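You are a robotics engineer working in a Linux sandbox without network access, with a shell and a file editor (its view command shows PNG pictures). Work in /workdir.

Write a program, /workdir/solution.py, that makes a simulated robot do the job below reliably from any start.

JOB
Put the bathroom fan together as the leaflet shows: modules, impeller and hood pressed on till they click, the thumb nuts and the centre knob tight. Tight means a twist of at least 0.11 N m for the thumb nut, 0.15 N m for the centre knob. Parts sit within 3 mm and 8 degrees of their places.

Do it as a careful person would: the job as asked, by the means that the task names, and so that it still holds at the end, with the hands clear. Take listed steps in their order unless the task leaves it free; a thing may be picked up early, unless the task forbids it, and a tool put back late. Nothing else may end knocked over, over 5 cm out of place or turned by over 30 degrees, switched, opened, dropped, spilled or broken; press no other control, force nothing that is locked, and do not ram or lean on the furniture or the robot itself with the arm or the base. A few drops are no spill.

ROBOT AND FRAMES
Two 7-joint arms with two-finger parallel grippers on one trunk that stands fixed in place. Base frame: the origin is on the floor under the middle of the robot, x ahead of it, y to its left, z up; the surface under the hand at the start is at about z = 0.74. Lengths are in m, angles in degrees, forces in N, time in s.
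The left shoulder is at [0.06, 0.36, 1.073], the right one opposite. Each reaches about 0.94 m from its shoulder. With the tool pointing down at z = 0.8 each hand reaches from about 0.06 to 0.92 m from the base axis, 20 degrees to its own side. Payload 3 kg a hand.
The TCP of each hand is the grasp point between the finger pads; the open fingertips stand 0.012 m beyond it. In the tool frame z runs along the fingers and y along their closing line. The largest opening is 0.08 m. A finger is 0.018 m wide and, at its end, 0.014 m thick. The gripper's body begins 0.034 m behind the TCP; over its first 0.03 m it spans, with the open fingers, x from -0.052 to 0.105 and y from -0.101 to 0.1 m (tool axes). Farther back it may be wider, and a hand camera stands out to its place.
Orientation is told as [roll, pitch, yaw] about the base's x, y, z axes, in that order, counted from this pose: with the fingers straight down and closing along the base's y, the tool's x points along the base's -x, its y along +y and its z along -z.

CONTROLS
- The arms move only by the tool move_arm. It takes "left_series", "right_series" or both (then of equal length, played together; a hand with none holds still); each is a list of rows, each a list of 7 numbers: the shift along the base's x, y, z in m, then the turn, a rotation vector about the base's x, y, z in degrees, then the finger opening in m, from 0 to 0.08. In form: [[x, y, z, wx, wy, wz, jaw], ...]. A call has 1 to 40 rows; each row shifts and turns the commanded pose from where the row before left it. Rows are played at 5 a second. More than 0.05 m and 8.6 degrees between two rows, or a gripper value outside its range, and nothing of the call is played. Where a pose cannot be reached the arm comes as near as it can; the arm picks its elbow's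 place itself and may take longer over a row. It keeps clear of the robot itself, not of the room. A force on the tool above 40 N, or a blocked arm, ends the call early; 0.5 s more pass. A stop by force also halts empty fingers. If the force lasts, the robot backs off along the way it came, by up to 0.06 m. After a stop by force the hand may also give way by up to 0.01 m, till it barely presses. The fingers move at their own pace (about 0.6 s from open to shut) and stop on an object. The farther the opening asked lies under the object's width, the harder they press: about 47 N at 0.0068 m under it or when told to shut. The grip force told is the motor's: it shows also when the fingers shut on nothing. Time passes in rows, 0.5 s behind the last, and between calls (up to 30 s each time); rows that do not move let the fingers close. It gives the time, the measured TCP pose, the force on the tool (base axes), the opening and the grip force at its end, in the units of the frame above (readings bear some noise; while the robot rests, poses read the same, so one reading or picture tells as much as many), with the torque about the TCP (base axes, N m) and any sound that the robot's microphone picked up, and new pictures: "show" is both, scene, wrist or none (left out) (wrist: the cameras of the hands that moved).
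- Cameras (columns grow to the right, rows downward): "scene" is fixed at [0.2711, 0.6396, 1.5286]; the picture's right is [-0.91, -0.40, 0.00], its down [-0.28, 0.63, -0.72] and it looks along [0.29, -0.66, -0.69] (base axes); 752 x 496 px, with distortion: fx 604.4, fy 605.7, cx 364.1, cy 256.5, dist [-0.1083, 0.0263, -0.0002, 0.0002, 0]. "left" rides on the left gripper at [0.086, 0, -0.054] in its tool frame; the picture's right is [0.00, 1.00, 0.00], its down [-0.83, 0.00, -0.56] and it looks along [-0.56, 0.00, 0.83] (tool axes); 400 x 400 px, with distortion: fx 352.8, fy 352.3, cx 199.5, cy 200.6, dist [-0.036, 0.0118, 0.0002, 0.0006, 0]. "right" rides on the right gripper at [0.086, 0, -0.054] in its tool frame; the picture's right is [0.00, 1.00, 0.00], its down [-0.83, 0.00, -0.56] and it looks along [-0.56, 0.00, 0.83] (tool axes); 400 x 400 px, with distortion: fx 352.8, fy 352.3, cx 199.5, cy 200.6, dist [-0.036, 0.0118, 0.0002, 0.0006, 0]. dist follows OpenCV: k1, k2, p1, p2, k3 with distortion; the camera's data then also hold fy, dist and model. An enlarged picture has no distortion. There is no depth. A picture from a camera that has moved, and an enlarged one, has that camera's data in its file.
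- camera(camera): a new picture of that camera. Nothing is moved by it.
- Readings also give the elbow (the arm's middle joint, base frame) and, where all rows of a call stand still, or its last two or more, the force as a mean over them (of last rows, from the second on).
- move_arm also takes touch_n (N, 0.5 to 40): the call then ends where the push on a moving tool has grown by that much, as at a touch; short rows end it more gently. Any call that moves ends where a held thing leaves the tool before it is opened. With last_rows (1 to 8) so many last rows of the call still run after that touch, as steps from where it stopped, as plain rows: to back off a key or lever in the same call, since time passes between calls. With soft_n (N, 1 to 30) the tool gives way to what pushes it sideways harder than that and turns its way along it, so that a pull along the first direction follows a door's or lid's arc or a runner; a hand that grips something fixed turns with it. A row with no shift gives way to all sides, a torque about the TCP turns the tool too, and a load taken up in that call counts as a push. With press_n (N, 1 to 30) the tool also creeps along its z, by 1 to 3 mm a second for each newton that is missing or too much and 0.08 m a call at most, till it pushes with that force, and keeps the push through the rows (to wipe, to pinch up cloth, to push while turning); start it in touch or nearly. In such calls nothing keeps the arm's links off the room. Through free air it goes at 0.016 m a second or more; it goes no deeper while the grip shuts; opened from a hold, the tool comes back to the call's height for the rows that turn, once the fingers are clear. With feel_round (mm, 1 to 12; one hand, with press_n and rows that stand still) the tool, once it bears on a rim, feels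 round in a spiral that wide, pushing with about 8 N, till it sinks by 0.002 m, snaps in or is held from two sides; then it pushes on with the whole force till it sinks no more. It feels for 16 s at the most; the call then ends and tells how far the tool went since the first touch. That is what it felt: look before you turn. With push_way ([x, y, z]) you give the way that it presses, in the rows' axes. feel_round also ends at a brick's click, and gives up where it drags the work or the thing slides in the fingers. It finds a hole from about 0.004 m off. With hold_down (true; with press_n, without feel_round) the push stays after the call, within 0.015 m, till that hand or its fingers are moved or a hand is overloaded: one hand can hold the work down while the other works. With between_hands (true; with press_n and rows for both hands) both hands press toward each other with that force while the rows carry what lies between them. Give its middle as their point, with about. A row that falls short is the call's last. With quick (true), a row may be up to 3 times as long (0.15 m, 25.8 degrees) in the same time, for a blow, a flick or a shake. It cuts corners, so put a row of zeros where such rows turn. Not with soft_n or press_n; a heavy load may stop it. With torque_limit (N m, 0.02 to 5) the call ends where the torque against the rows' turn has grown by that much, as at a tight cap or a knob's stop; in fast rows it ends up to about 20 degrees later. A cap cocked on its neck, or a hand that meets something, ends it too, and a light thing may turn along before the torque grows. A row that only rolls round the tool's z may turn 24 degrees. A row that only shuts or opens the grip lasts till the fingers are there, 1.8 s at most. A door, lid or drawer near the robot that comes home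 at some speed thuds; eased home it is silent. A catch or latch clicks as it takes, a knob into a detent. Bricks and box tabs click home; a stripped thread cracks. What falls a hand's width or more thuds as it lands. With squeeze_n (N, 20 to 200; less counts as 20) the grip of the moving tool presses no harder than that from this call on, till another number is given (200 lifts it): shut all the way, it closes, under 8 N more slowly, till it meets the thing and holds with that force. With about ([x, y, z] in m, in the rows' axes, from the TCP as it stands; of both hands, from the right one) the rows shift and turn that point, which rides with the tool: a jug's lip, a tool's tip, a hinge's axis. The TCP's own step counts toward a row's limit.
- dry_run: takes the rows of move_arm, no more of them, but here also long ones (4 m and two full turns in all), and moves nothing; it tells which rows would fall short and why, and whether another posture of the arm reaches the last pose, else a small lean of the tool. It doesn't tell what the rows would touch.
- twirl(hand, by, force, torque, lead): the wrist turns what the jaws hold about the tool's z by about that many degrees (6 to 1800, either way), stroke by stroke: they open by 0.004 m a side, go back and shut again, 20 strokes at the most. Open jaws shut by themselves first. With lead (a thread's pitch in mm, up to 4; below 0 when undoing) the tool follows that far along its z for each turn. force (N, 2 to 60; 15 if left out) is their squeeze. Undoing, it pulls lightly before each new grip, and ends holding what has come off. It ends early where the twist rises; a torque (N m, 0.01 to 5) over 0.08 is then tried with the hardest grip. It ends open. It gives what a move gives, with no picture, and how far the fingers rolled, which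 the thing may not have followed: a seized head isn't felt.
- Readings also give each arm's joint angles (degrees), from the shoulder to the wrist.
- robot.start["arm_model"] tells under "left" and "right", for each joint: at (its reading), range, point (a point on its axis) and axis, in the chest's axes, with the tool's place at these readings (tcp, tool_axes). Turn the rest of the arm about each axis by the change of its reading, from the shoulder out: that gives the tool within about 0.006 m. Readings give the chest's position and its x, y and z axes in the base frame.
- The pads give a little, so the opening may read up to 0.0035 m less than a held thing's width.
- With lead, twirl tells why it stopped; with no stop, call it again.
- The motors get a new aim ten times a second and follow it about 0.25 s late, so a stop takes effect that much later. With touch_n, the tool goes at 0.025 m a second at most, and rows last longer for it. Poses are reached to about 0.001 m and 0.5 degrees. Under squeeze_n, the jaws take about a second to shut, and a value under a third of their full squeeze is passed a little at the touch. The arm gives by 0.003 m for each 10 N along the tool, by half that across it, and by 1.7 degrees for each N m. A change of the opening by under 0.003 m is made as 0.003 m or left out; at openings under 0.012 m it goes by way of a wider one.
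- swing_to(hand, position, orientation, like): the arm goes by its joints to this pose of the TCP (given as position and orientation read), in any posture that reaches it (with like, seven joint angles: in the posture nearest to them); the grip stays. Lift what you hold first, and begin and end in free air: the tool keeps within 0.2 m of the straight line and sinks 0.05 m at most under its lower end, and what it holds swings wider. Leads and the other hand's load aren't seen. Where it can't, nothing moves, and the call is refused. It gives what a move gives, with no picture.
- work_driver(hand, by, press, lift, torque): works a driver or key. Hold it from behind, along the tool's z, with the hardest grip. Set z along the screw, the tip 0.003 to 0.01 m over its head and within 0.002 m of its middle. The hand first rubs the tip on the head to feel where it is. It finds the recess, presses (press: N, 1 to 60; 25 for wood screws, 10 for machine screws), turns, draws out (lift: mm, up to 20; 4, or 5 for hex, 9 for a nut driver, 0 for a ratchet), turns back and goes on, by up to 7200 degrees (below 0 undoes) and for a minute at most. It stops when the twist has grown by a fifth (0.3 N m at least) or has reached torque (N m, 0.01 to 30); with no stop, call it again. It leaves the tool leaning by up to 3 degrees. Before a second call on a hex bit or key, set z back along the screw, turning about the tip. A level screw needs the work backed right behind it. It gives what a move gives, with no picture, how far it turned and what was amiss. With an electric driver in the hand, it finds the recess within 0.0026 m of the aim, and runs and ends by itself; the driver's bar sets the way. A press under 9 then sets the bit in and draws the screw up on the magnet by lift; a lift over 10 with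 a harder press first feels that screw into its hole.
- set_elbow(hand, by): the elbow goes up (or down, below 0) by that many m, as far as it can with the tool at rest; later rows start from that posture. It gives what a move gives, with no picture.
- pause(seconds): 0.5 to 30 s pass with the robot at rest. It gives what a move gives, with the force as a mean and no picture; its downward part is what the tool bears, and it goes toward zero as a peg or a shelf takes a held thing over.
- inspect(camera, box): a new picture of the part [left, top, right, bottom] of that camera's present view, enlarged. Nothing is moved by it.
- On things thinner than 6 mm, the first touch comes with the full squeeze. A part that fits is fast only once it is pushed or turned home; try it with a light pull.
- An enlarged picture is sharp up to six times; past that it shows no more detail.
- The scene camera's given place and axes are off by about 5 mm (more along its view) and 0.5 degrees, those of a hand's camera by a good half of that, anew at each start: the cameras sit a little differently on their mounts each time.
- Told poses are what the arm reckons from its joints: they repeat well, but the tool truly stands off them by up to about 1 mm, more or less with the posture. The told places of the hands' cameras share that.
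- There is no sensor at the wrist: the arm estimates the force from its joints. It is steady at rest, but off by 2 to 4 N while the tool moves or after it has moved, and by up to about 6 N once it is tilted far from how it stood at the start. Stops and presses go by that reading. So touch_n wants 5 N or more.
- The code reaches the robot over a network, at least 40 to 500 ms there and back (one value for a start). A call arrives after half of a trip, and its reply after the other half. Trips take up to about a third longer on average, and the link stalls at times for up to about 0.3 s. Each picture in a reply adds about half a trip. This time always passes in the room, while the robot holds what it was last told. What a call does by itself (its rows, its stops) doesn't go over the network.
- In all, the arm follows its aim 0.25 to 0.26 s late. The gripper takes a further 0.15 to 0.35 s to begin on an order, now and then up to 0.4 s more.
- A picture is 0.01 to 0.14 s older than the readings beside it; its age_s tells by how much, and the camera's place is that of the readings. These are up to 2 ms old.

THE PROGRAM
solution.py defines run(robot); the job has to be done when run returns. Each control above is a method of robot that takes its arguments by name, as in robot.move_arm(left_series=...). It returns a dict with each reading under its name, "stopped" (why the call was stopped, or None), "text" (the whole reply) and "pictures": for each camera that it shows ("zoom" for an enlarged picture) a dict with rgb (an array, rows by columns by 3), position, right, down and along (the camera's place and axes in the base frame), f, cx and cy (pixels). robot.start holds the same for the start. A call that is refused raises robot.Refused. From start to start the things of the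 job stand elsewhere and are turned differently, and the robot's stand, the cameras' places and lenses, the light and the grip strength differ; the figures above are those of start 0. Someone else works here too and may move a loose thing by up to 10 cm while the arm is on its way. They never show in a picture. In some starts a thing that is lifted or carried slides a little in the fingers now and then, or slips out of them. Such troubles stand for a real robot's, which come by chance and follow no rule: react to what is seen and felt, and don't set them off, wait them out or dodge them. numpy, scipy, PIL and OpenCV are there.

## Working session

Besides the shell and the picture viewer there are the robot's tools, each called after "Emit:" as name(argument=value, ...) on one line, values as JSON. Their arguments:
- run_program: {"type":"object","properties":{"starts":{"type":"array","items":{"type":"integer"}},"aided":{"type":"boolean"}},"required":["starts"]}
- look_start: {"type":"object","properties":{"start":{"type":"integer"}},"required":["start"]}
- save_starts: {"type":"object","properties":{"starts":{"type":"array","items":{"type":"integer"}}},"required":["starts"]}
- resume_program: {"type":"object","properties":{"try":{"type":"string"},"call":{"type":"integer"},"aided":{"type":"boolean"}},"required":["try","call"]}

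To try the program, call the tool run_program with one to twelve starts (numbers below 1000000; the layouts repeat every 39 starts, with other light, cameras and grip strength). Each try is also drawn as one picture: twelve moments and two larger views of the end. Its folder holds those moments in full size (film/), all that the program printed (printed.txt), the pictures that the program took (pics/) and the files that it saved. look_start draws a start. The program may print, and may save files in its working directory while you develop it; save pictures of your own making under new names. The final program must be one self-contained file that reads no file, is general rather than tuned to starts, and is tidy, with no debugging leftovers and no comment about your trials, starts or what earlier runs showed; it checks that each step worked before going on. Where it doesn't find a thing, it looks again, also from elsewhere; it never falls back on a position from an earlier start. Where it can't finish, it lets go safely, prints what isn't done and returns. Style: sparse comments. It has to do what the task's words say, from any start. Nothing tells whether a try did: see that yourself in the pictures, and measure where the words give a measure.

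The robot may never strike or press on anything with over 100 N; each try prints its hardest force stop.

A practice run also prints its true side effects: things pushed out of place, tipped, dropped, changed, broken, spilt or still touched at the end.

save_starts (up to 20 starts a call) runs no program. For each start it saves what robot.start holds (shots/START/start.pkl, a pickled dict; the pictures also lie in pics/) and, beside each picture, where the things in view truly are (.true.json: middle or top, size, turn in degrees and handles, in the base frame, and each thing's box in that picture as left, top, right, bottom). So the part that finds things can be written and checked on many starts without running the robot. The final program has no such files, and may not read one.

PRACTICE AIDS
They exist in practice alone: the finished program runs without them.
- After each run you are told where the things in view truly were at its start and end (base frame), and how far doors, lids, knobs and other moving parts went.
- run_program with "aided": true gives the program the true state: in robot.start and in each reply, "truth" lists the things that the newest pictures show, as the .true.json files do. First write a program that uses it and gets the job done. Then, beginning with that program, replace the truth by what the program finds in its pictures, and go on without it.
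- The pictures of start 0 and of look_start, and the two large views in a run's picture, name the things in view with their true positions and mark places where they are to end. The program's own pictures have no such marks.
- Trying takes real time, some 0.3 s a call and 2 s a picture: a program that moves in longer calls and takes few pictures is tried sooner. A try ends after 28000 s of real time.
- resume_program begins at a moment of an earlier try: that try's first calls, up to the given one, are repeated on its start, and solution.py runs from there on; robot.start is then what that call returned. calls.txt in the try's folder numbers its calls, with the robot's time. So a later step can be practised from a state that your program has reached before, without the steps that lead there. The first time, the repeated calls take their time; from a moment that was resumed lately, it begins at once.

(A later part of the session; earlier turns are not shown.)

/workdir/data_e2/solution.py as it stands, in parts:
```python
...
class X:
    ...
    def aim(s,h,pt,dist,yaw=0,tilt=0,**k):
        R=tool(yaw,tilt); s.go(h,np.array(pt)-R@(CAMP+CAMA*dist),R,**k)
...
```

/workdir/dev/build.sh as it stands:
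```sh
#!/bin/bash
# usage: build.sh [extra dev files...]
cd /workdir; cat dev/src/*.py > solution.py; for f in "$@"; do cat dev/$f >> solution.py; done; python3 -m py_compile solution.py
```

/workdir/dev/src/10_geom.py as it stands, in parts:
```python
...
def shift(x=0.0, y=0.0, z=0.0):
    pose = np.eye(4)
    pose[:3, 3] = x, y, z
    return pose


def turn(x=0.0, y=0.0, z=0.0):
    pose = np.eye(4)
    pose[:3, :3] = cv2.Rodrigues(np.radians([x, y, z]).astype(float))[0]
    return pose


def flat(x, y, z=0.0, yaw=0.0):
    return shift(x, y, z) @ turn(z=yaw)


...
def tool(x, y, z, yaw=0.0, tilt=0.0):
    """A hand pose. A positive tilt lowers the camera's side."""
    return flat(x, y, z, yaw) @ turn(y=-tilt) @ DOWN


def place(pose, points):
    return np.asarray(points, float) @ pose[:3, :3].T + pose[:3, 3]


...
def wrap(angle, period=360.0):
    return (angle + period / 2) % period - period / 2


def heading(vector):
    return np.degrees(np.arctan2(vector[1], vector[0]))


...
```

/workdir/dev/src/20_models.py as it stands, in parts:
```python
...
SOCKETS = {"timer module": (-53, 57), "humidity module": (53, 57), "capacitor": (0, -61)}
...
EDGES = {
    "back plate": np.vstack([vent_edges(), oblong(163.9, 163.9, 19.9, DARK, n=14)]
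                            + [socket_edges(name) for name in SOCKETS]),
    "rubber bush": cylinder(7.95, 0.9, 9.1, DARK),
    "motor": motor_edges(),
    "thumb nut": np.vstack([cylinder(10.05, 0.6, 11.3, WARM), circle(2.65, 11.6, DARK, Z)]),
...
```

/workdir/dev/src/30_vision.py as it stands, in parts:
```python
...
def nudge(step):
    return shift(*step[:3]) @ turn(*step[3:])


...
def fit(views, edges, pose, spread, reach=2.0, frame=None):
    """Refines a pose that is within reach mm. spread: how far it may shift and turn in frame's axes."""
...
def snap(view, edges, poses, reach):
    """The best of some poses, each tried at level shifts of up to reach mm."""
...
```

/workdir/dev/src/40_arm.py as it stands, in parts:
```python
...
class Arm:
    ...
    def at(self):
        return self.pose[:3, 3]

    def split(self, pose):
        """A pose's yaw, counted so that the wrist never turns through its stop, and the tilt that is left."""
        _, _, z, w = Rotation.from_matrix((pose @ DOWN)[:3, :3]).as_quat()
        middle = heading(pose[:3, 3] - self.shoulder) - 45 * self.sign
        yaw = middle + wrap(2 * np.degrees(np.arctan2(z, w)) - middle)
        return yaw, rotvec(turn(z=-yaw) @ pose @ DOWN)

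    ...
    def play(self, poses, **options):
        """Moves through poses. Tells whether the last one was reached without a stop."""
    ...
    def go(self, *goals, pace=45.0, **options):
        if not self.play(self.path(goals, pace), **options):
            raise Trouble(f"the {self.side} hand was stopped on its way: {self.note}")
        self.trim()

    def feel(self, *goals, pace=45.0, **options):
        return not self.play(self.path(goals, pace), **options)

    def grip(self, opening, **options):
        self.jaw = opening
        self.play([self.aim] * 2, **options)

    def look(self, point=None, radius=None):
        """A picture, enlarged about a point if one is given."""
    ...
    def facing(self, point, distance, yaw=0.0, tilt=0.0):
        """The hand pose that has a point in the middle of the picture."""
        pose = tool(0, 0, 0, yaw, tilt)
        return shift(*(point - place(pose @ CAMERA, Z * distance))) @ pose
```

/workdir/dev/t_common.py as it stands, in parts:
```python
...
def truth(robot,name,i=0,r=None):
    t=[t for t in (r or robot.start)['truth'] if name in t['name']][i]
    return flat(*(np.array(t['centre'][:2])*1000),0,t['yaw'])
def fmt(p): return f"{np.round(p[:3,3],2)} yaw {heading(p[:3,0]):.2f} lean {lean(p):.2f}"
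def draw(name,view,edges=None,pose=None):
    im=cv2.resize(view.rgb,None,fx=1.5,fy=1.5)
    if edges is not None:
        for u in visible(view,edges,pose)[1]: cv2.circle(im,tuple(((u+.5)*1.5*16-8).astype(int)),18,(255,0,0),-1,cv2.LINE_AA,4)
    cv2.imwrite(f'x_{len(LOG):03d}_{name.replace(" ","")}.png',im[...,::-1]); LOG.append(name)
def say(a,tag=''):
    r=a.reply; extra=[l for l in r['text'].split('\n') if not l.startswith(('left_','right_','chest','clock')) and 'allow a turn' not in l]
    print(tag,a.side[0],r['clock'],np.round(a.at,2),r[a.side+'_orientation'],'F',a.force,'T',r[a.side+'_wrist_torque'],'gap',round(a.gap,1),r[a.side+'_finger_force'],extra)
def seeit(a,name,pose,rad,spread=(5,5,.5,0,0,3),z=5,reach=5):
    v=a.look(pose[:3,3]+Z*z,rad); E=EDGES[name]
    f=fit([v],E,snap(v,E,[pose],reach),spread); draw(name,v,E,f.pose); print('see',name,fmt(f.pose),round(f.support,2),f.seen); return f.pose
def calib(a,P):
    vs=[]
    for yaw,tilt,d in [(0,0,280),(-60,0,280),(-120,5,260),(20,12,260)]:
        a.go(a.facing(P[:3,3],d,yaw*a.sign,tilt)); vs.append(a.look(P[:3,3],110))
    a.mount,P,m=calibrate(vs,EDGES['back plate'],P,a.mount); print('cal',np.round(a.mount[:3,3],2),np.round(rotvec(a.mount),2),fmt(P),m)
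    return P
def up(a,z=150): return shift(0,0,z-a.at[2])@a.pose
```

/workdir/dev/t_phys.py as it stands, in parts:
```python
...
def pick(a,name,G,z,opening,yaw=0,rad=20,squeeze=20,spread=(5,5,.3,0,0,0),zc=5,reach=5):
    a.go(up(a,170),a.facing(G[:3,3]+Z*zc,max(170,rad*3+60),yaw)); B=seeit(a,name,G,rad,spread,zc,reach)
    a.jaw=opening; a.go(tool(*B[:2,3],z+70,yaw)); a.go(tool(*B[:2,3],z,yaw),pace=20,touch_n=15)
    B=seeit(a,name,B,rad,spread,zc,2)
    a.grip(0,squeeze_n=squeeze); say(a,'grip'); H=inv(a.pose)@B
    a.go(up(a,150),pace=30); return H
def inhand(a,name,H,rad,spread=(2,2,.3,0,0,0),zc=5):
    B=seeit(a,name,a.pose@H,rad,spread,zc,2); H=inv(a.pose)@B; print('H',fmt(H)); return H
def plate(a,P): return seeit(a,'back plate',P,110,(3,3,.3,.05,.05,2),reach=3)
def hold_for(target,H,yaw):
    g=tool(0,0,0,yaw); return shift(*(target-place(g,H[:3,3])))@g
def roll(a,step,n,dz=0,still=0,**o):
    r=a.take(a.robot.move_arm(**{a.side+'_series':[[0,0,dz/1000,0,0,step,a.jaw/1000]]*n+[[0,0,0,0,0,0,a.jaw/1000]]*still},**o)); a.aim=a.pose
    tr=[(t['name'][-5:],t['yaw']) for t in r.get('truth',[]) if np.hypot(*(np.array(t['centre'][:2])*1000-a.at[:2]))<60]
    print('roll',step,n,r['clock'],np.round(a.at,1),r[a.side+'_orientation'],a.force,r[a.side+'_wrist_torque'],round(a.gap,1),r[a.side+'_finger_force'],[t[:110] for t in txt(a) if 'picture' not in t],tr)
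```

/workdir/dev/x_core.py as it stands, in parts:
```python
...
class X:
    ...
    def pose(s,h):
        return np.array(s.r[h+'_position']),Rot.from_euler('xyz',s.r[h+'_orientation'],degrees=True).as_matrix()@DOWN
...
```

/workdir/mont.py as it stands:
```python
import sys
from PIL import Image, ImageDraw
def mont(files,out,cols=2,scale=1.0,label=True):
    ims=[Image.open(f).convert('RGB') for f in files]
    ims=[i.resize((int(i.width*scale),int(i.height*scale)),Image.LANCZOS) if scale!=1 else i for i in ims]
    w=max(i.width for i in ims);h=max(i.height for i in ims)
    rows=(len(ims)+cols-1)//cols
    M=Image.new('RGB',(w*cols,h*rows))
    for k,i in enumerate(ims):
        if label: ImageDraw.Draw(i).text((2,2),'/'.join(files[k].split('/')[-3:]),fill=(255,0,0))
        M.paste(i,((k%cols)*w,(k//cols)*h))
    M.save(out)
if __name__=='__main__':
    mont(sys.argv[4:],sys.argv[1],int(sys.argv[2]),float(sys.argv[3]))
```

```bash
cd /workdir; cat >> dev/t_phys.py <<'E'
def tr(robot,name,i=0):
    t=[t for t in pickle.loads(TRUTH) if name in t['name']][i]
    return flat(*(np.array(t['centre'][:2])*1000),0,t['yaw'])
def push(a,g,z,touch=8,f=35):
    a.heard=''
    a.feel(shift(0,0,z)@g,touch_n=touch); say(a,'touch')
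    for k in (15,25,f):
        a.play([a.aim]*4,press_n=min(k,30)); say(a,f'press{k}')
E
python3 - <<'E'
import pickle
T=pickle.load(open('/workdir/truth.pkl','rb'))
open('/workdir/dev/t_truth5.py','w').write('TRUTH='+repr(pickle.dumps([{k:t[k] for k in('name','centre','yaw')} for t in T[5]]))+'\n')
E
cat > dev/t4.py <<'E'
def run(robot):
    L=Arm(robot,'left'); L.jaw=29
    L.mount=nudge(np.array([-0.58,-1.4,-4.14,.09,-.06,-.01])); P=flat(557.5,-38.5,0,-101)
    L.go(up(L,150),tool(500,100,170,0))
    H=pick(L,'capacitor',tr(robot,'capac'),36,32,0,30,40,zc=17)
    S=place(P,(0,-61,0)); L.go(tool(*S[:2],150),tool(*S[:2],100)); P=plate(L,P); S=place(P,(0,-61,0)); H=inhand(L,'capacitor',H,30,zc=17)
    g=hold_for(S,H,0); L.go(shift(0,0,19)@g,pace=20); draw('ab',L.look(S+Z*15,30)); push(L,g,0); print(fmt(inv(P)@L.pose@H)); draw('in',L.look(S+Z*15,30))
    L.grip(30); L.go(up(L,150))
    for name,off in (('timer module',(0,0)),('humidity module',(0.,1.2))):
        T=tr(robot,name); yaw=heading(T[:3,0])+90; M=T@shift(z=11)@turn(x=90)@shift(z=-18)
        L.go(L.facing(T[:3,3]+Z*11,190,yaw,10)); v=L.look(T[:3,3]+Z*11,40); f=fit([v],EDGES[name],snap(v,EDGES[name],[M],5),(4,4,.3,0,0,3)); M=f.pose; draw(name,v,EDGES[name],M); print(f.support,fmt(M))
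        g=tool(*place(M,(0,7.5,30)),heading(-M[:3,2]),34); L.jaw=50
        L.go(shift(0,0,60)@g); L.go(g,pace=20,touch_n=10); L.grip(0,squeeze_n=30); say(L,'grip'); H=inv(L.pose)@M
        L.go(shift(0,0,70)@L.aim); v=L.look(place(L.pose@H,(0,0,18)),35); f=fit([v],EDGES[name],L.pose@H,(2,2,2,2,2,2)); draw(name,v,EDGES[name],f.pose); print('moved in hand',f.support,fmt(inv(L.pose@H)@f.pose)); H=inv(L.pose)@f.pose
        g=min((flat(530,230,0,k)@inv(H) for k in range(0,360,10)),key=lambda g:abs(L.split(g)[0]+110))
        L.go(shift(0,0,80)@g); say(L,'turned'); L.go(shift(0,0,6)@g); L.feel(shift(0,0,-2)@g,touch_n=5); say(L,'stood'); M=L.pose@H; print(fmt(M))
        L.grip(50); L.go(L.aim@shift(z=-40),shift(0,0,60)@L.aim@shift(z=-40)); M=flat(*M[:2,3],0,heading(M[:3,0]))
        yaw=wrap(heading(M[:3,0])+90+30,180)-30
        H=pick(L,name,M,34,48,yaw,35,60,(4,4,.3,0,0,3),18)
        H=inhand(L,name,H,30,(2,2,.5,1,1,1),18)
        def goal(): return min((P@shift(*SOCKETS[name],0)@shift(*off)@turn(z=k)@inv(H) for k in (0,180)),key=lambda g:abs(L.split(g)[0]+30))
        L.go(shift(0,0,120)@goal(),shift(0,0,60)@goal()); P=plate(L,P); H=inhand(L,name,H,30,(2,2,.5,1,1,1),18); g=goal(); S=place(P,(*SOCKETS[name],14))
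        L.go(shift(0,0,17)@g,pace=20); print('err',L.at-L.aim[:3,3]); draw('ab',L.look(S,30)); push(L,g,0); print(fmt(inv(P)@L.pose@H)); draw('in',L.look(S,30))
        if (L.pose@H)[2,3]>10:
            L.play([L.aim]*2,press_n=30,feel_round=3); say(L,'felt'); print(fmt(inv(P)@L.pose@H))
        L.grip(44); L.go(up(L,150)); P=plate(L,P)
E
dev/build.sh t_common.py t_phys.py t_truth5.py t4.py
```

```text
(no output)
```

Emit:
resume_program(try="runs/012_start5", call=112)

```text
start 5: the program ran to its end; ended at 395 s after 87 calls; force stops 0; side effects: none; picture: runs/021_start5/film.png
truly, at the start (base frame, m): fan back plate middle [0.56, -0.05, 0.758], turned -90.0 degrees; rubber bush middle [0.381, -0.112, 0.745], turned -74.0 degrees; rubber bush middle [0.521, 0.088, 0.745], turned 162.0 degrees; rubber bush middle [0.426, 0.202, 0.745], turned -124.0 degrees; fan motor middle [0.571, 0.175, 0.769], turned 0.0 degrees; capacitor middle [0.378, 0.342, 0.757], turned -104.0 degrees; filter mat middle [0.587, -0.564, 0.748], turned 75.0 degrees; front disc middle [0.421, -0.252, 0.748], turned -172.0 degrees; thumb nut middle [0.365, -0.013, 0.746], turned 43.0 degrees; thumb nut middle [0.475, 0.216, 0.746], turned -112.0 degrees; thumb nut middle [0.634, 0.37, 0.746], turned -122.0 degrees; impeller middle [0.548, 0.361, 0.753], turned -91.0 degrees; timer module middle [0.437, 0.137, 0.751], turned 107.0 degrees; humidity module middle [0.646, 0.27, 0.751], turned 11.0 degrees; fan hood middle [0.623, -0.287, 0.801], turned -80.0 degrees; centre knob middle [0.476, -0.457, 0.749], turned 53.0 degrees
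truly, at the end (base frame, m): fan back plate middle [0.561, -0.043, 0.758], turned -102.0 degrees; rubber bush middle [0.614, -0.054, 0.755], turned -80.0 degrees; rubber bush middle [0.524, -0.084, 0.755], turned -123.0 degrees; fan motor middle [0.556, -0.029, 0.777], turned 18.0 degrees; capacitor middle [0.501, -0.031, 0.761], turned -104.0 degrees; filter mat middle [0.587, -0.564, 0.748], turned 75.0 degrees; front disc middle [0.421, -0.252, 0.748], turned -172.0 degrees; thumb nut middle [0.365, -0.013, 0.746], turned 43.0 degrees; thumb nut middle [0.615, -0.054, 0.769], turned -123.0 degrees; thumb nut middle [0.634, 0.37, 0.746], turned -122.0 degrees; impeller middle [0.548, 0.361, 0.753], turned -91.0 degrees; timer module middle [0.627, -0.003, 0.763], turned -102.0 degrees; humidity module middle [0.478, 0.153, 0.751], turned -173.0 degrees; fan hood middle [0.623, -0.287, 0.801], turned -80.0 degrees; centre knob middle [0.476, -0.457, 0.749], turned 53.0 degrees; fan leaflet middle [0.873, -0.025, 0.873], turned -87.0 degrees
0.05, 0.03, 0.09] gap 35.1 49.1 ["stopped in row 1 (left hand): the force on the tool changed by as much as was asked; the commanded pose now lies on the row's line, as far along as the tool got"]
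press15 l 343.4 [625.6   1.6  44.9] [0.1, 1.2, -10.9] F [-2.2  1.4 13.6] T [0.25, -0.02, 0.04] gap 35.1 49.0 []
press25 l 344.6 [626.1   1.4  42.6] [0.1, 1.3, -10.9] F [-5.7  5.  22.7] T [0.3, 0.2, 0.05] gap 35.1 48.6 []
press35 l 345.8 [626.8   0.8  39.1] [0.1, 1.1, -11.0] F [-8.   6.2 25.9] T [0.18, 0.0, -0.03] gap 35.1 49.3 ['heard: snap']
[-52.9   58.67   5.09] yaw -0.08 lean 0.27
see back plate [559.17 -40.51  -0.11] yaw -101.09 lean 0.02 0.54 181
0.36666666666666664 [642.18 285.93  11.35] yaw 11.36 lean 90.00
grip l 359.1 [647.3 256.8  16.3] [0.1, -34.1, 101.1] F [0.4 1.3 0.9] T [-0.05, -0.06, 0.05] gap 36.0 29.1 []
moved in hand 0.5333333333333333 [ 0.1  -1.39  0.37] yaw -0.04 lean 1.26
turned l 366.7 [528.9 224.3 109.5] [-0.2, 54.8, -110.0] F [ 0.1  1.3 -0.9] T [0.18, -0.12, -0.07] gap 36.0 29.2 []
stood l 368.8 [528.4 225.1  31.3] [0.1, 54.7, -110.0] F [-0.1  1.5  0.9] T [-0.01, -0.03, -0.13] gap 36.0 29.6 ["stopped in row 1 (left hand): the force on the tool changed by as much as was asked; the commanded pose now lies on the row's line, as far along as the tool got"]
[529.71 230.72   1.97] yaw 159.96 lean 0.09
see humidity module [530.11 229.73   0.47] yaw 159.99 lean 0.00 0.35 120
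see humidity module [528.52 229.39   0.47] yaw 159.99 lean 0.00 0.0 120
grip l 380.3 [530.4 230.   34. ] [-0.1, 0.2, -110.0] F [ 0.  -0.9  0. ] T [0.2, 0.05, -0.14] gap 0.0 38.1 []
see humidity module [526.6  230.61 116.45] yaw 160.27 lean 0.32 0.04 71
H [-0.75 -3.76 33.56] yaw -90.27 lean 179.57
see back plate [559.16 -40.44   0.03] yaw -101.12 lean 0.02 0.72 149
see humidity module [ 607.06 -104.72   59.95] yaw -100.72 lean 0.24 0.0 67
H [-2.22 -4.06 33.55] yaw -90.27 lean 179.57
err [0.35529544 0.08394354 0.13931752]
touch l 388.0 [604.4 -99.   34. ] [-0.1, 0.4, -11.6] F [0.4 0.9 0.4] T [-0.18, -0.13, -0.03] gap 0.0 37.5 []
press15 l 389.2 [ 605.7 -100.3   26.2] [-0.1, 0.0, -11.5] F [-5.5  3.7 16.3] T [0.26, -0.15, 0.04] gap 0.0 37.6 []
press25 l 390.4 [ 606.  -100.6   26.2] [-0.1, 0.0, -11.5] F [-6.9  4.2 24.6] T [0.33, -0.05, 0.07] gap 0.0 38.4 []
press35 l 391.6 [ 606.  -100.6   26.2] [-0.1, 0.0, -11.5] F [-10.    6.8  30.7] T [0.36, -0.01, 0.08] gap 0.0 38.2 []
[54.12 59.76 -7.39] yaw -0.11 lean 0.46
see back plate [559.34 -44.16  -0.  ] yaw -101.64 lean 0.03 0.59 189
```

```bash
cd /workdir; cat runs/021*/printed.txt | cut -c1-250 | head -44;  python3 mont.py tmp/m.png 6 0.42 $(ls runs/021*/x_*.png | tail -30)
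```

```text
see capacitor [377.01 341.76   0.22] yaw -104.00 lean 0.00 1.0 116
see capacitor [376.73 341.58   0.17] yaw -104.00 lean 0.00 0.79 116
grip l 291.9 [377.7 341.6  35.8] [0.3, 0.0, 0.1] F [0.  0.2 0. ] T [0.0, -0.06, -0.15] gap 18.5 38.6 []
see back plate [556.81 -38.89  -0.15] yaw -101.25 lean 0.01 0.77 278
see capacitor [496.63 -27.89  64.55] yaw -104.00 lean 0.36 0.8 94
H [ 1.35 -0.09 35.76] yaw -75.90 lean 179.70
touch l 299.0 [498.6 -27.5  39.7] [0.2, -0.1, -0.3] F [-0.3  0.2 -0.4] T [-0.01, 0.08, 0.0] gap 18.7 39.2 ["stopped in row 1 (left hand): the force on the tool changed by as much as was asked; the commanded pose now lies on the row's line, as far alo
press15 l 300.2 [499.1 -28.   39.6] [0.0, -0.3, -0.3] F [-3.   2.2 14.1] T [-0.03, 0.04, -0.01] gap 18.7 39.0 []
press25 l 301.4 [499.4 -28.1  39.1] [0.0, -0.4, -0.3] F [-7.   5.8 25. ] T [0.01, 0.04, -0.07] gap 18.7 39.1 []
press35 l 302.5 [499.8 -28.2  37.4] [-0.1, -0.5, -0.3] F [-6.2  4.4 26.9] T [0.09, -0.08, 0.07] gap 18.7 39.3 []
[  0.98 -58.99   1.79] yaw -3.15 lean 0.63
0.4583333333333333 [420.03 131.03  11.4 ] yaw 107.36 lean 90.00
grip l 316.2 [447.9 140.2  17.3] [0.1, -33.8, -162.7] F [1.2 0.3 0.8] T [-0.18, 0.36, -0.02] gap 36.0 29.2 []
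moved in hand 0.35 [-0.43 -0.09  0.66] yaw -0.17 lean 0.04
turned l 320.8 [526.7 224.2 108.8] [0.7, 56.3, -109.5] F [-0.5  0.9 -0.7] T [0.14, -0.14, -0.06] gap 36.0 29.5 []
stood l 322.9 [527.1 224.6  30.3] [-0.2, 56.1, -109.8] F [-0.4  0.3  0.3] T [0.2, -0.02, -0.05] gap 36.0 29.5 ["stopped in row 1 (left hand): the force on the tool changed by as much as was asked; the commanded pose now lies on the row's line, as far
[529.86 229.93   1.62] yaw 160.28 lean 0.13
see timer module [528.72 230.77   0.43] yaw 160.12 lean 0.00 0.31 120
see timer module [528.34 230.84   0.26] yaw 160.20 lean 0.00 0.55 120
grip l 334.6 [528.7 230.7  34. ] [0.2, 0.0, -109.5] F [-1.  -0.3  0.2] T [0.11, -0.09, 0.02] gap 35.1 48.7 []
see timer module [527.35 229.91 116.19] yaw 160.20 lean 1.13 0.52 88
H [-0.62 -0.64 33.71] yaw -89.70 lean 178.87
see back plate [557.85 -39.68  -0.17] yaw -101.24 lean 0.01 0.76 153
see timer module [622.55   2.77  60.02] yaw -101.21 lean 0.52 0.48 90
H [ 0.41 -0.3  34.2 ] yaw -89.68 lean 178.63
err [0.17797809 0.03325583 0.29865567]
touch l 342.3 [625.6   1.6  45.1] [0.1, 1.4, -10.9] F [0.9 0.  0.2] T [0.05, 0.03, 0.09] gap 35.1 49.1 ["stopped in row 1 (left hand): the force on the tool changed by as much as was asked; the commanded pose now lies on the row's line, as far along 
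press15 l 343.4 [625.6   1.6  44.9] [0.1, 1.2, -10.9] F [-2.2  1.4 13.6] T [0.25, -0.02, 0.04] gap 35.1 49.0 []
press25 l 344.6 [626.1   1.4  42.6] [0.1, 1.3, -10.9] F [-5.7  5.  22.7] T [0.3, 0.2, 0.05] gap 35.1 48.6 []
press35 l 345.8 [626.8   0.8  39.1] [0.1, 1.1, -11.0] F [-8.   6.2 25.9] T [0.18, 0.0, -0.03] gap 35.1 49.3 ['heard: snap']
[-52.9   58.67   5.09] yaw -0.08 lean 0.27
see back plate [559.17 -40.51  -0.11] yaw -101.09 lean 0.02 0.54 181
0.36666666666666664 [642.18 285.93  11.35] yaw 11.36 lean 90.00
grip l 359.1 [647.3 256.8  16.3] [0.1, -34.1, 101.1] F [0.4 1.3 0.9] T [-0.05, -0.06, 0.05] gap 36.0 29.1 []
moved in hand 0.5333333333333333 [ 0.1  -1.39  0.37] yaw -0.04 lean 1.26
turned l 366.7 [528.9 224.3 109.5] [-0.2, 54.8, -110.0] F [ 0.1  1.3 -0.9] T [0.18, -0.12, -0.07] gap 36.0 29.2 []
stood l 368.8 [528.4 225.1  31.3] [0.1, 54.7, -110.0] F [-0.1  1.5  0.9] T [-0.01, -0.03, -0.13] gap 36.0 29.6 ["stopped in row 1 (left hand): the force on the tool changed by as much as was asked; the commanded pose now lies on the row's line, as fa
[529.71 230.72   1.97] yaw 159.96 lean 0.09
see humidity module [530.11 229.73   0.47] yaw 159.99 lean 0.00 0.35 120
see humidity module [528.52 229.39   0.47] yaw 159.99 lean 0.00 0.0 120
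grip l 380.3 [530.4 230.   34. ] [-0.1, 0.2, -110.0] F [ 0.  -0.9  0. ] T [0.2, 0.05, -0.14] gap 0.0 38.1 []
see humidity module [526.6  230.61 116.45] yaw 160.27 lean 0.32 0.04 71
H [-0.75 -3.76 33.56] yaw -90.27 lean 179.57
see back plate [559.16 -40.44   0.03] yaw -101.12 lean 0.02 0.72 149
```

View /workdir/tmp/m.png

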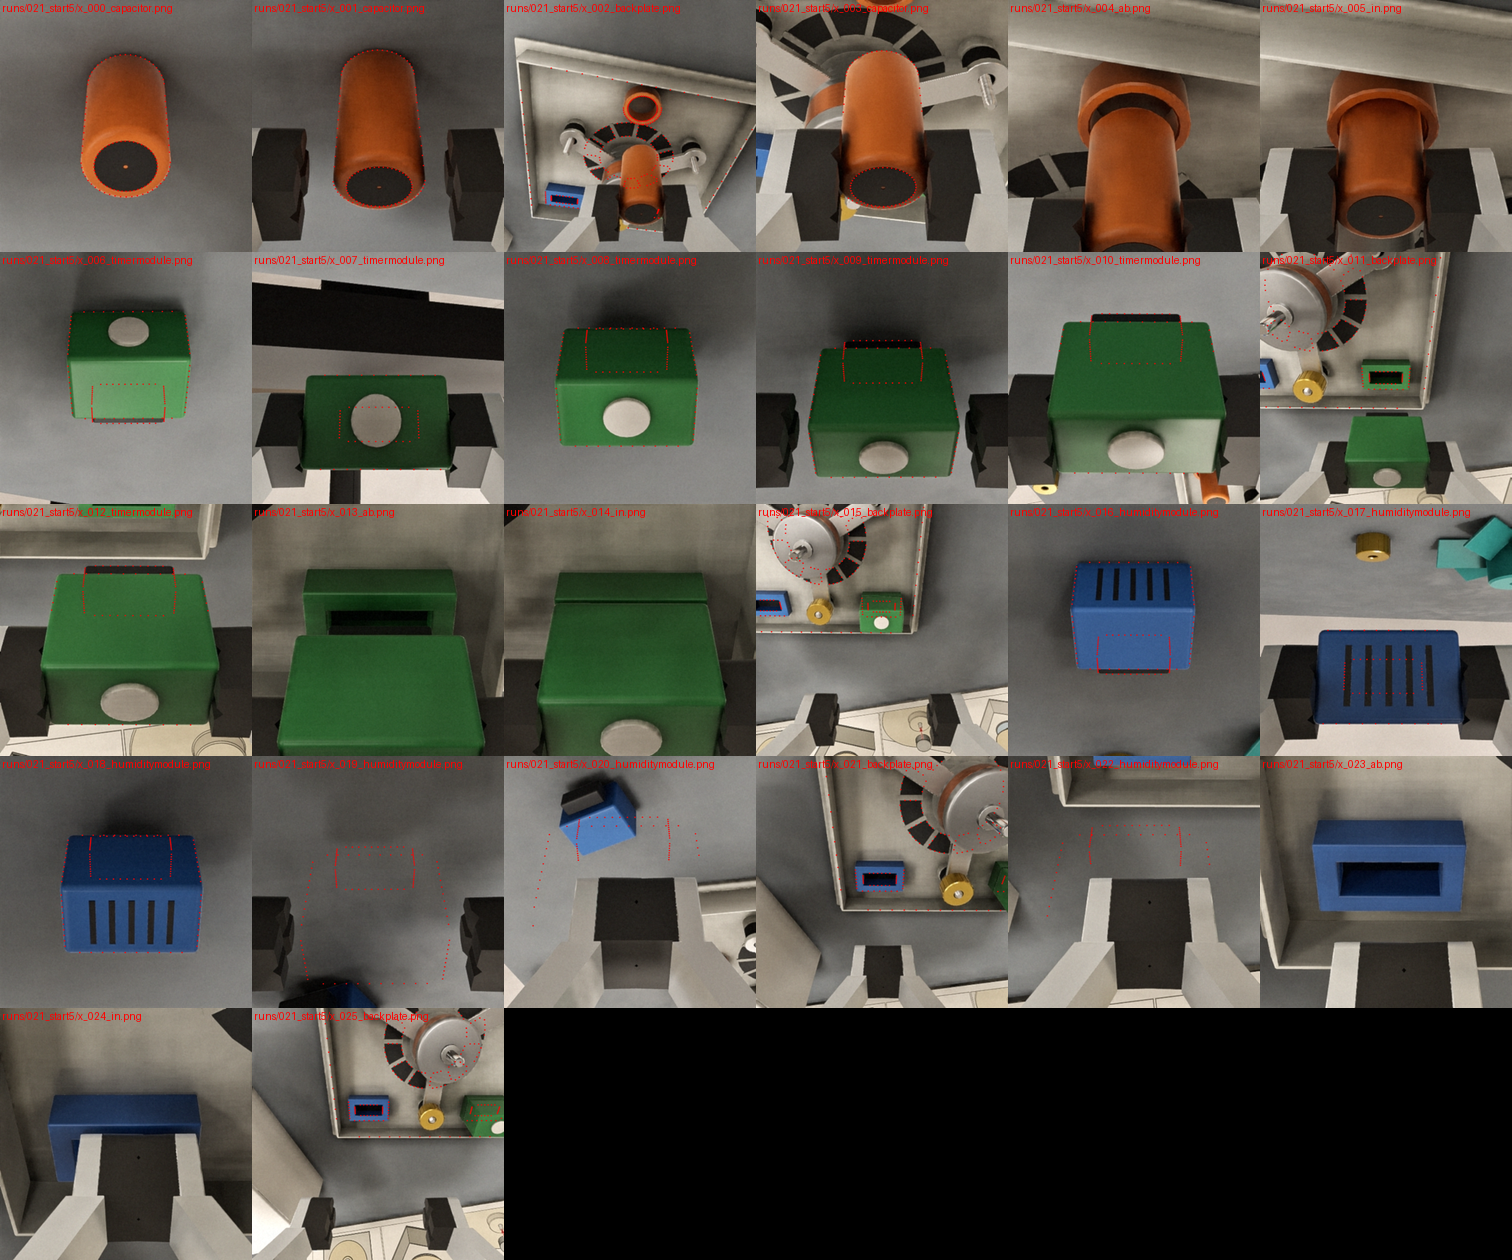

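```bash
cd /workdir; grep -n "heard" runs/021*/printed.txt | cut -c1-60,200-420; cat >> dev/t_phys.py <<'E'
def shove(a,force,k=0.25):
    """steps down with lateral force nulling"""
    for i in range(12):
        want=min(force,a.force[2]+10); d=np.array([a.force[0]*.12,a.force[1]*.12,-(want-a.force[2])*.3])
        out=(a.at-a.shoulder)[:2]; d[:2]+=out/norm(out)*d[2]*k
        ok=a.play([a.aim,shift(*d)@a.aim]); print('   shove',np.round(a.at,1),a.force,round(a.gap,1),a.note[:150])
        if not ok or 'heard' in a.note or a.force[2]>force-2: break
E
cat > dev/t5.py <<'E'
def run(robot):
    L=Arm(robot,'left'); L.jaw=29; R=Arm(robot,'right')
    L.mount=nudge(np.array([-0.58,-1.4,-4.14,.09,-.06,-.01])); P=flat(557.5,-38.5,0,-101)
    L.go(up(L,150),tool(500,100,170,0))
    G=tr(robot,'impel')
    L.go(L.facing(G[:3,3]+Z*15,170,0,28)); draw('side',L.look(G[:3,3]+Z*15,55))
    L.go(L.facing(G[:3,3]+Z*15,230,0,-30)); draw('top',L.look(G[:3,3]+Z*15,55))
    L.go(L.facing(G[:3,3]+Z*15,200,0,0)); B=seeit(L,'impeller',G,30,(5,5,.3,0,0,0),25,6)
    L.jaw=42; L.go(tool(*B[:2,3],50)); L.feel(tool(*B[:2,3],15),touch_n=5); say(L,'touch'); draw('t',L.look()); L.go(shift(0,0,1)@L.aim); B=seeit(L,'impeller',B,30,(5,5,.3,0,0,0),25,2)
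    L.grip(0,squeeze_n=200); say(L,'grip'); H=inv(L.pose)@B; L.go(up(L,150),pace=30); H=inhand(L,'impeller',H,30,zc=25); draw('t',L.look())
    L.go(tool(*P[:2,3],150)); P=plate(L,P); M=seeit(L,'motor',P@shift(z=8.7),75,(2,2,.5,.1,.1,1),15,2)
    g=hold_for(M[:3,3]*(1,1,0),H,0); L.go(shift(0,0,70)@g,pace=20); draw('ab',L.look()); L.feel(shift(0,0,40)@g,touch_n=6); say(L,'touch'); print(fmt(inv(P)@L.pose@H)); shove(L,36); print(fmt(inv(P)@L.pose@H)); draw('in',L.look())
    L.go(shift(0,0,1)@L.pose); L.grip(44); L.go(up(L,150)); draw('done',L.look()); L.go(L.facing(P[:3,3]+Z*45,220,0,28)); draw('side',L.look(P[:3,3]+Z*45,70))
    L.go(up(L,250),tool(420,450,330))
    P=calib(R,P)
    G=tr(robot,'hood'); R.go(up(R,250),R.facing(G[:3,3]+Z*70,300,0,0)); B=seeit(R,'hood',G,150,(5,5,.5,0,0,3),70,5); draw('boss',R.look(B[:3,3]+Z*100,40))
    R.jaw=42; R.go(up(R,200),tool(*B[:2,3],160)); R.go(tool(*B[:2,3],96),touch_n=8); R.grip(0,squeeze_n=200); say(R,'grip'); H=inv(R.pose)@B; draw('held',R.look())
    R.go(up(R,190),pace=20); say(R,'lifted'); draw('held',R.look())
    g=min((P@turn(z=k)@inv(H) for k in (0,90,180,270)),key=lambda g:abs(R.split(g)[0]))
    R.go(shift(0,0,95)@g,pace=30); draw('held',R.look()); R.go(shift(0,0,26)@g,pace=20); draw('held',R.look()); R.feel(shift(0,0,-2)@g,touch_n=6); say(R,'touch'); print(fmt(inv(P)@R.pose@H)); shove(R,36); print(fmt(inv(P)@R.pose@H))
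    R.go(shift(0,0,1)@R.pose); R.grip(44); R.go(up(R,200)); R.go(R.facing(P[:3,3]+Z*40,300,0,20)); draw('hood',R.look()); print(R.mount.tolist(),fmt(P))
E
dev/build.sh t_common.py t_phys.py t_truth5.py t5.py
```

```text
30:press35 l 345.8 [626.8   0.8  39.1] [0.1, 1.1, -11.0] F [
```

Emit:
resume_program(try="runs/012_start5", call=112)

```text
start 5: the program ran to its end; ended at 353 s after 67 calls; force stops 0; side effects: none; picture: runs/022_start5/film.png
truly, at the start (base frame, m): fan back plate middle [0.56, -0.05, 0.758], turned -90.0 degrees; rubber bush middle [0.381, -0.112, 0.745], turned -74.0 degrees; rubber bush middle [0.521, 0.088, 0.745], turned 162.0 degrees; rubber bush middle [0.426, 0.202, 0.745], turned -124.0 degrees; fan motor middle [0.571, 0.175, 0.769], turned 0.0 degrees; capacitor middle [0.378, 0.342, 0.757], turned -104.0 degrees; filter mat middle [0.587, -0.564, 0.748], turned 75.0 degrees; front disc middle [0.421, -0.252, 0.748], turned -172.0 degrees; thumb nut middle [0.365, -0.013, 0.746], turned 43.0 degrees; thumb nut middle [0.475, 0.216, 0.746], turned -112.0 degrees; thumb nut middle [0.634, 0.37, 0.746], turned -122.0 degrees; impeller middle [0.548, 0.361, 0.753], turned -91.0 degrees; timer module middle [0.437, 0.137, 0.751], turned 107.0 degrees; humidity module middle [0.646, 0.27, 0.751], turned 11.0 degrees; fan hood middle [0.623, -0.287, 0.801], turned -80.0 degrees; centre knob middle [0.476, -0.457, 0.749], turned 53.0 degrees
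truly, at the end (base frame, m): fan back plate middle [0.557, -0.039, 0.758], turned -101.0 degrees; rubber bush middle [0.611, -0.049, 0.755], turned -79.0 degrees; rubber bush middle [0.521, -0.08, 0.755], turned -122.0 degrees; fan motor middle [0.553, -0.025, 0.777], turned 19.0 degrees; capacitor middle [0.378, 0.342, 0.757], turned -104.0 degrees; filter mat middle [0.587, -0.564, 0.748], turned 75.0 degrees; front disc middle [0.421, -0.252, 0.748], turned -172.0 degrees; thumb nut middle [0.365, -0.013, 0.746], turned 43.0 degrees; thumb nut middle [0.611, -0.05, 0.769], turned -122.0 degrees; thumb nut middle [0.634, 0.37, 0.746], turned -122.0 degrees; impeller middle [0.557, -0.038, 0.801], turned -91.0 degrees; timer module middle [0.437, 0.137, 0.751], turned 107.0 degrees; humidity module middle [0.646, 0.27, 0.751], turned 11.0 degrees; fan hood middle [0.557, -0.039, 0.805], turned -101.0 degrees; centre knob middle [0.476, -0.457, 0.749], turned 53.0 degrees
F [ 0.8 -0.2  1.1] T [0.3, 0.05, -0.07] gap 42.1 0.4 ["stopped in row 1 (left hand): the force on the tool changed by as much as was asked; the commanded pose now lies on the row's line, as far along as the tool got"]
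see impeller [547.27 360.19  -0.15] yaw -91.00 lean 0.00 0.69 75
grip l 297.0 [546.8 360.   27.1] [-0.3, 0.1, 0.0] F [-0.6 -0.3 -0.8] T [0.25, -0.24, -0.1] gap 32.9 48.9 []
see impeller [546.58 359.37 122.11] yaw -91.00 lean 0.20 0.68 66
H [-0.83 -0.38 27.19] yaw -89.00 lean 179.68
see back plate [556.52 -39.63   0.06] yaw -101.31 lean 0.01 0.68 319
see motor [556.95 -37.9    8.83] yaw -101.34 lean 0.02 0.48 175
touch l 304.6 [556.3 -37.8  76.3] [0.1, 0.0, -0.1] F [-0.2  0.6  0.9] T [-0.03, -0.09, 0.2] gap 32.9 49.2 ["stopped in row 1 (left hand): the force on the tool changed by as much as was asked; the commanded pose now lies on the row's line, as far along as the tool got"]
[-1.58  0.31 49.05] yaw 10.21 lean 0.42
   shove [556.3 -37.9  76.2] [-0.2 -0.2  6.2] 32.9 
   shove [556.3 -37.9  76.1] [-0.4  1.4 12.3] 32.9 
   shove [556.4 -38.1  76. ] [-0.8  1.  17.4] 32.9 
   shove [556.2 -37.8  75. ] [-1.6 -0.2 19.7] 32.9 heard: snap
[-1.51  0.46 47.76] yaw 10.21 lean 0.64
cal [-1.45  0.16  0.09] [-0.42 -0.15 -0.17] [556.82 -39.03   0.06] yaw -100.90 lean 0.01 0.1405125836207977
see hood [ 621.92 -288.11   -0.15] yaw -79.33 lean 0.00 1.0 74
grip r 338.3 [ 621.1 -288.1   96. ] [-0.2, 0.0, 0.0] F [ 0.6 -0.8  0.9] T [0.2, 0.11, -0.09] gap 29.0 49.6 []
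lifted r 340.0 [ 620.4 -287.6  189.9] [-0.3, 0.0, 0.1] F [-0.8 -1.6 -1.7] T [0.18, 0.01, -0.03] gap 29.0 48.9 []
touch r 345.7 [556.4 -38.9 101.3] [-0.2, -0.2, -21.9] F [ 0.1 -0.8  0.7] T [0.13, 0.13, 0.03] gap 29.0 48.6 ["stopped in row 1 (right hand): the force on the tool changed by as much as was asked; the commanded pose now lies on the row's line, as far along as the tool got"]
[0.18 0.69 5.1 ] yaw -0.34 lean 0.20
   shove [556.1 -38.9 101.2] [ 0.2 -1.2  4.8] 29.0 
   shove [556.1 -38.8 101.1] [-0.7 -2.1 10.7] 29.0 
   shove [556.2 -38.9 101.1] [-0.7 -1.8 16.1] 29.0 
   shove [556.3 -38.7 100. ] [-1.7 -0.3 20.1] 29.0 heard: snap
[-0.1   0.92  3.8 ] yaw -0.34 lean 0.41
[[0.9999921192244405, 0.002916689911065873, -0.002693401005234717, -1.4484701505203468], [-0.0028968931808771095, 0.9999689759557678, 0.00732496661231005, 0.16482764395705402], [0.0027146821012598394, -0.007317106390886757, 0.999969544763816, 0.08759824960469394], [0.0, 0.0, 0.0, 1.0]] [556.82 -39.03   0.06] yaw -100.90 lean 0.01
```

```bash
cd /workdir; cat runs/022*/printed.txt | cut -c1-250 | head -22;  python3 mont.py tmp/m.png 5 0.5 $(ls runs/022*/x_*.png | tail -30)
```

```text
see impeller [546.17 359.84  -0.09] yaw -91.00 lean 0.00 1.0 75
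touch l 294.6 [546.7 359.9  26.1] [0.2, 0.3, 0.0] F [ 0.8 -0.2  1.1] T [0.3, 0.05, -0.07] gap 42.1 0.4 ["stopped in row 1 (left hand): the force on the tool changed by as much as was asked; the commanded pose now lies on the row's line, as far along 
see impeller [547.27 360.19  -0.15] yaw -91.00 lean 0.00 0.69 75
grip l 297.0 [546.8 360.   27.1] [-0.3, 0.1, 0.0] F [-0.6 -0.3 -0.8] T [0.25, -0.24, -0.1] gap 32.9 48.9 []
see impeller [546.58 359.37 122.11] yaw -91.00 lean 0.20 0.68 66
H [-0.83 -0.38 27.19] yaw -89.00 lean 179.68
see back plate [556.52 -39.63   0.06] yaw -101.31 lean 0.01 0.68 319
see motor [556.95 -37.9    8.83] yaw -101.34 lean 0.02 0.48 175
touch l 304.6 [556.3 -37.8  76.3] [0.1, 0.0, -0.1] F [-0.2  0.6  0.9] T [-0.03, -0.09, 0.2] gap 32.9 49.2 ["stopped in row 1 (left hand): the force on the tool changed by as much as was asked; the commanded pose now lies on the row's line, as far alo
[-1.58  0.31 49.05] yaw 10.21 lean 0.42
   shove [556.3 -37.9  76.2] [-0.2 -0.2  6.2] 32.9 
   shove [556.3 -37.9  76.1] [-0.4  1.4 12.3] 32.9 
   shove [556.4 -38.1  76. ] [-0.8  1.  17.4] 32.9 
   shove [556.2 -37.8  75. ] [-1.6 -0.2 19.7] 32.9 heard: snap
[-1.51  0.46 47.76] yaw 10.21 lean 0.64
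cal [-1.45  0.16  0.09] [-0.42 -0.15 -0.17] [556.82 -39.03   0.06] yaw -100.90 lean 0.01 0.1405125836207977
see hood [ 621.92 -288.11   -0.15] yaw -79.33 lean 0.00 1.0 74
grip r 338.3 [ 621.1 -288.1   96. ] [-0.2, 0.0, 0.0] F [ 0.6 -0.8  0.9] T [0.2, 0.11, -0.09] gap 29.0 49.6 []
lifted r 340.0 [ 620.4 -287.6  189.9] [-0.3, 0.0, 0.1] F [-0.8 -1.6 -1.7] T [0.18, 0.01, -0.03] gap 29.0 48.9 []
touch r 345.7 [556.4 -38.9 101.3] [-0.2, -0.2, -21.9] F [ 0.1 -0.8  0.7] T [0.13, 0.13, 0.03] gap 29.0 48.6 ["stopped in row 1 (right hand): the force on the tool changed by as much as was asked; the commanded pose now lies on the row's line, as far 
[0.18 0.69 5.1 ] yaw -0.34 lean 0.20
   shove [556.1 -38.9 101.2] [ 0.2 -1.2  4.8] 29.0 
```

View /workdir/tmp/m.png

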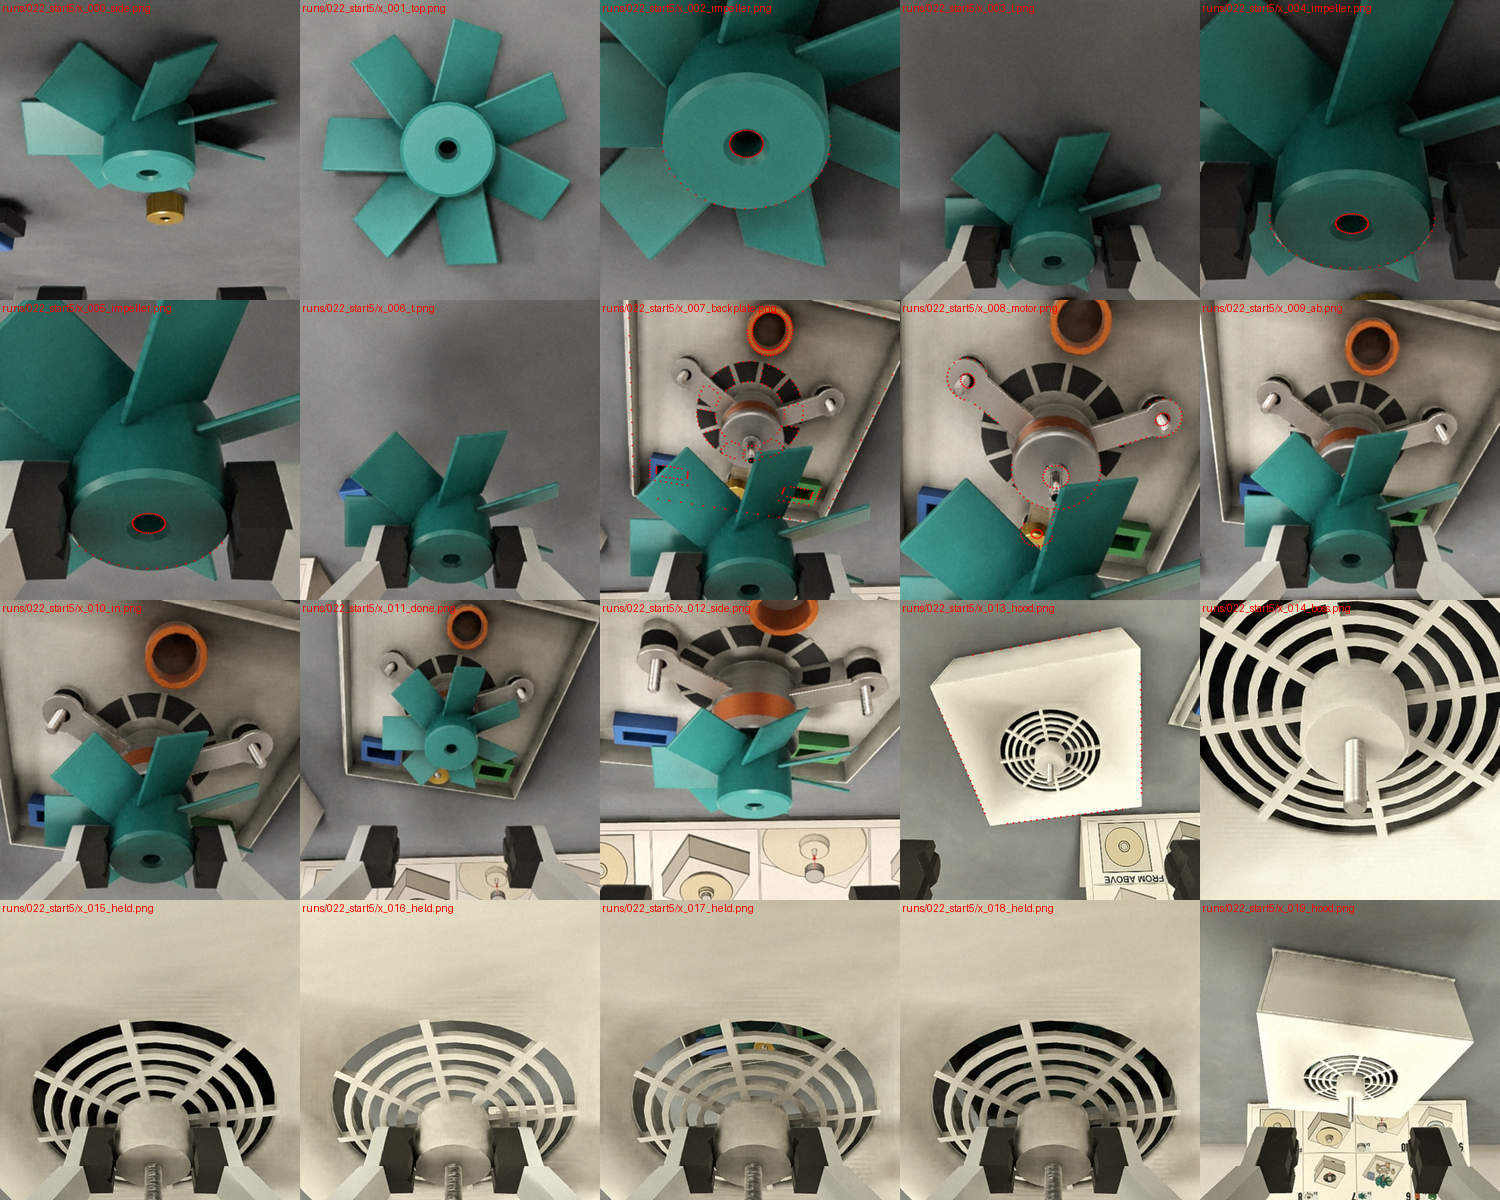

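```bash
cd /workdir; tail -2 runs/022*/calls.txt; cat > dev/t6.py <<'E'
def run(robot):
    L=Arm(robot,'left'); R=Arm(robot,'right'); R.jaw=44
    R.mount=nudge(np.array([-1.45,.16,.09,-.42,-.15,-.17])); P=flat(556.8,-39,0,-100.9)
    def hood():
        R.go(up(R,250),R.facing(P[:3,3]+Z*70,300,0,0)); return seeit(R,'hood',P@shift(z=4),150,(5,5,.5,0,0,3),70,3)
    Hd=hood()
    H=pick(R,'filter mat',tr(robot,'mat'),18,62,0,70,40,zc=8); H=inhand(R,'filter mat',H,70,zc=8)
    g=hold_for(Hd[:3,3]*(1,1,0),H,0); R.go(up(R,170)); R.go(shift(0,0,150)@g); draw('ab',R.look()); R.go(shift(0,0,110)@g,pace=20); draw('ab',R.look()); R.feel(shift(0,0,76)@g,touch_n=6); say(R,'touch'); print(fmt(inv(P)@R.pose@H)); shove(R,12); print(fmt(inv(P)@R.pose@H))
    R.go(shift(0,0,.5)@R.pose); R.grip(60); R.go(up(R,200)); R.go(R.facing(P[:3,3]+Z*100,200,0,25)); draw('side',R.look(P[:3,3]+Z*100,70)); R.go(up(R,220),tool(420,-250,220))
    H=pick(R,'front disc',tr(robot,'disc'),18,54,0,80,40,zc=8); H=inhand(R,'front disc',H,80,zc=8)
    g=hold_for(Hd[:3,3]*(1,1,0),H,0); R.go(up(R,170)); R.go(shift(0,0,150)@g); draw('ab',R.look()); R.go(shift(0,0,130)@g,pace=20); R.feel(shift(0,0,96)@g,touch_n=6); say(R,'touch'); print(fmt(inv(P)@R.pose@H)); shove(R,12); print(fmt(inv(P)@R.pose@H)); draw('in',R.look())
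    R.go(shift(0,0,.5)@R.pose); R.grip(52); R.go(up(R,200)); R.go(R.facing(P[:3,3]+Z*110,160,0,25)); draw('side',R.look(P[:3,3]+Z*115,30)); R.go(up(R,220),tool(470,-450,220))
    H=pick(R,'centre knob',tr(robot,'knob'),16,40,0,25,40,zc=8); H=inhand(R,'centre knob',H,25,zc=8)
    g=hold_for(Hd[:3,3]*(1,1,0),H,0); R.go(up(R,180)); R.go(shift(0,0,160)@g); draw('ab',R.look()); R.go(shift(0,0,131)@g,pace=20); draw('ab',R.look(P[:3,3]+Z*125,30)); R.feel(shift(0,0,112)@g,touch_n=6); say(R,'touch'); print(fmt(inv(P)@R.pose@H)); draw('in',R.look(P[:3,3]+Z*125,30))
    R.grip(34); z=R.at[2]; R.go(tool(*Hd[:2,3],z,200))
    for k in range(6):
        R.jaw=0; R.play([R.aim]*2,squeeze_n=25)
        roll(R,-20,6,dz=-.05,torque_limit=.25,show='wrist');roll(R,-20,6,dz=-.05,torque_limit=.25,show='wrist'); st=R.reply['stopped']
        R.grip(34); R.go(tool(*Hd[:2,3],R.at[2],200)); draw('k',R.look(P[:3,3]+Z*125,30))
        if st: break
    R.go(up(R,200))
E
dev/build.sh t_common.py t_phys.py t_truth5.py t6.py
```

```text
178 353.4 s move_arm
179 353.4 s inspect
```

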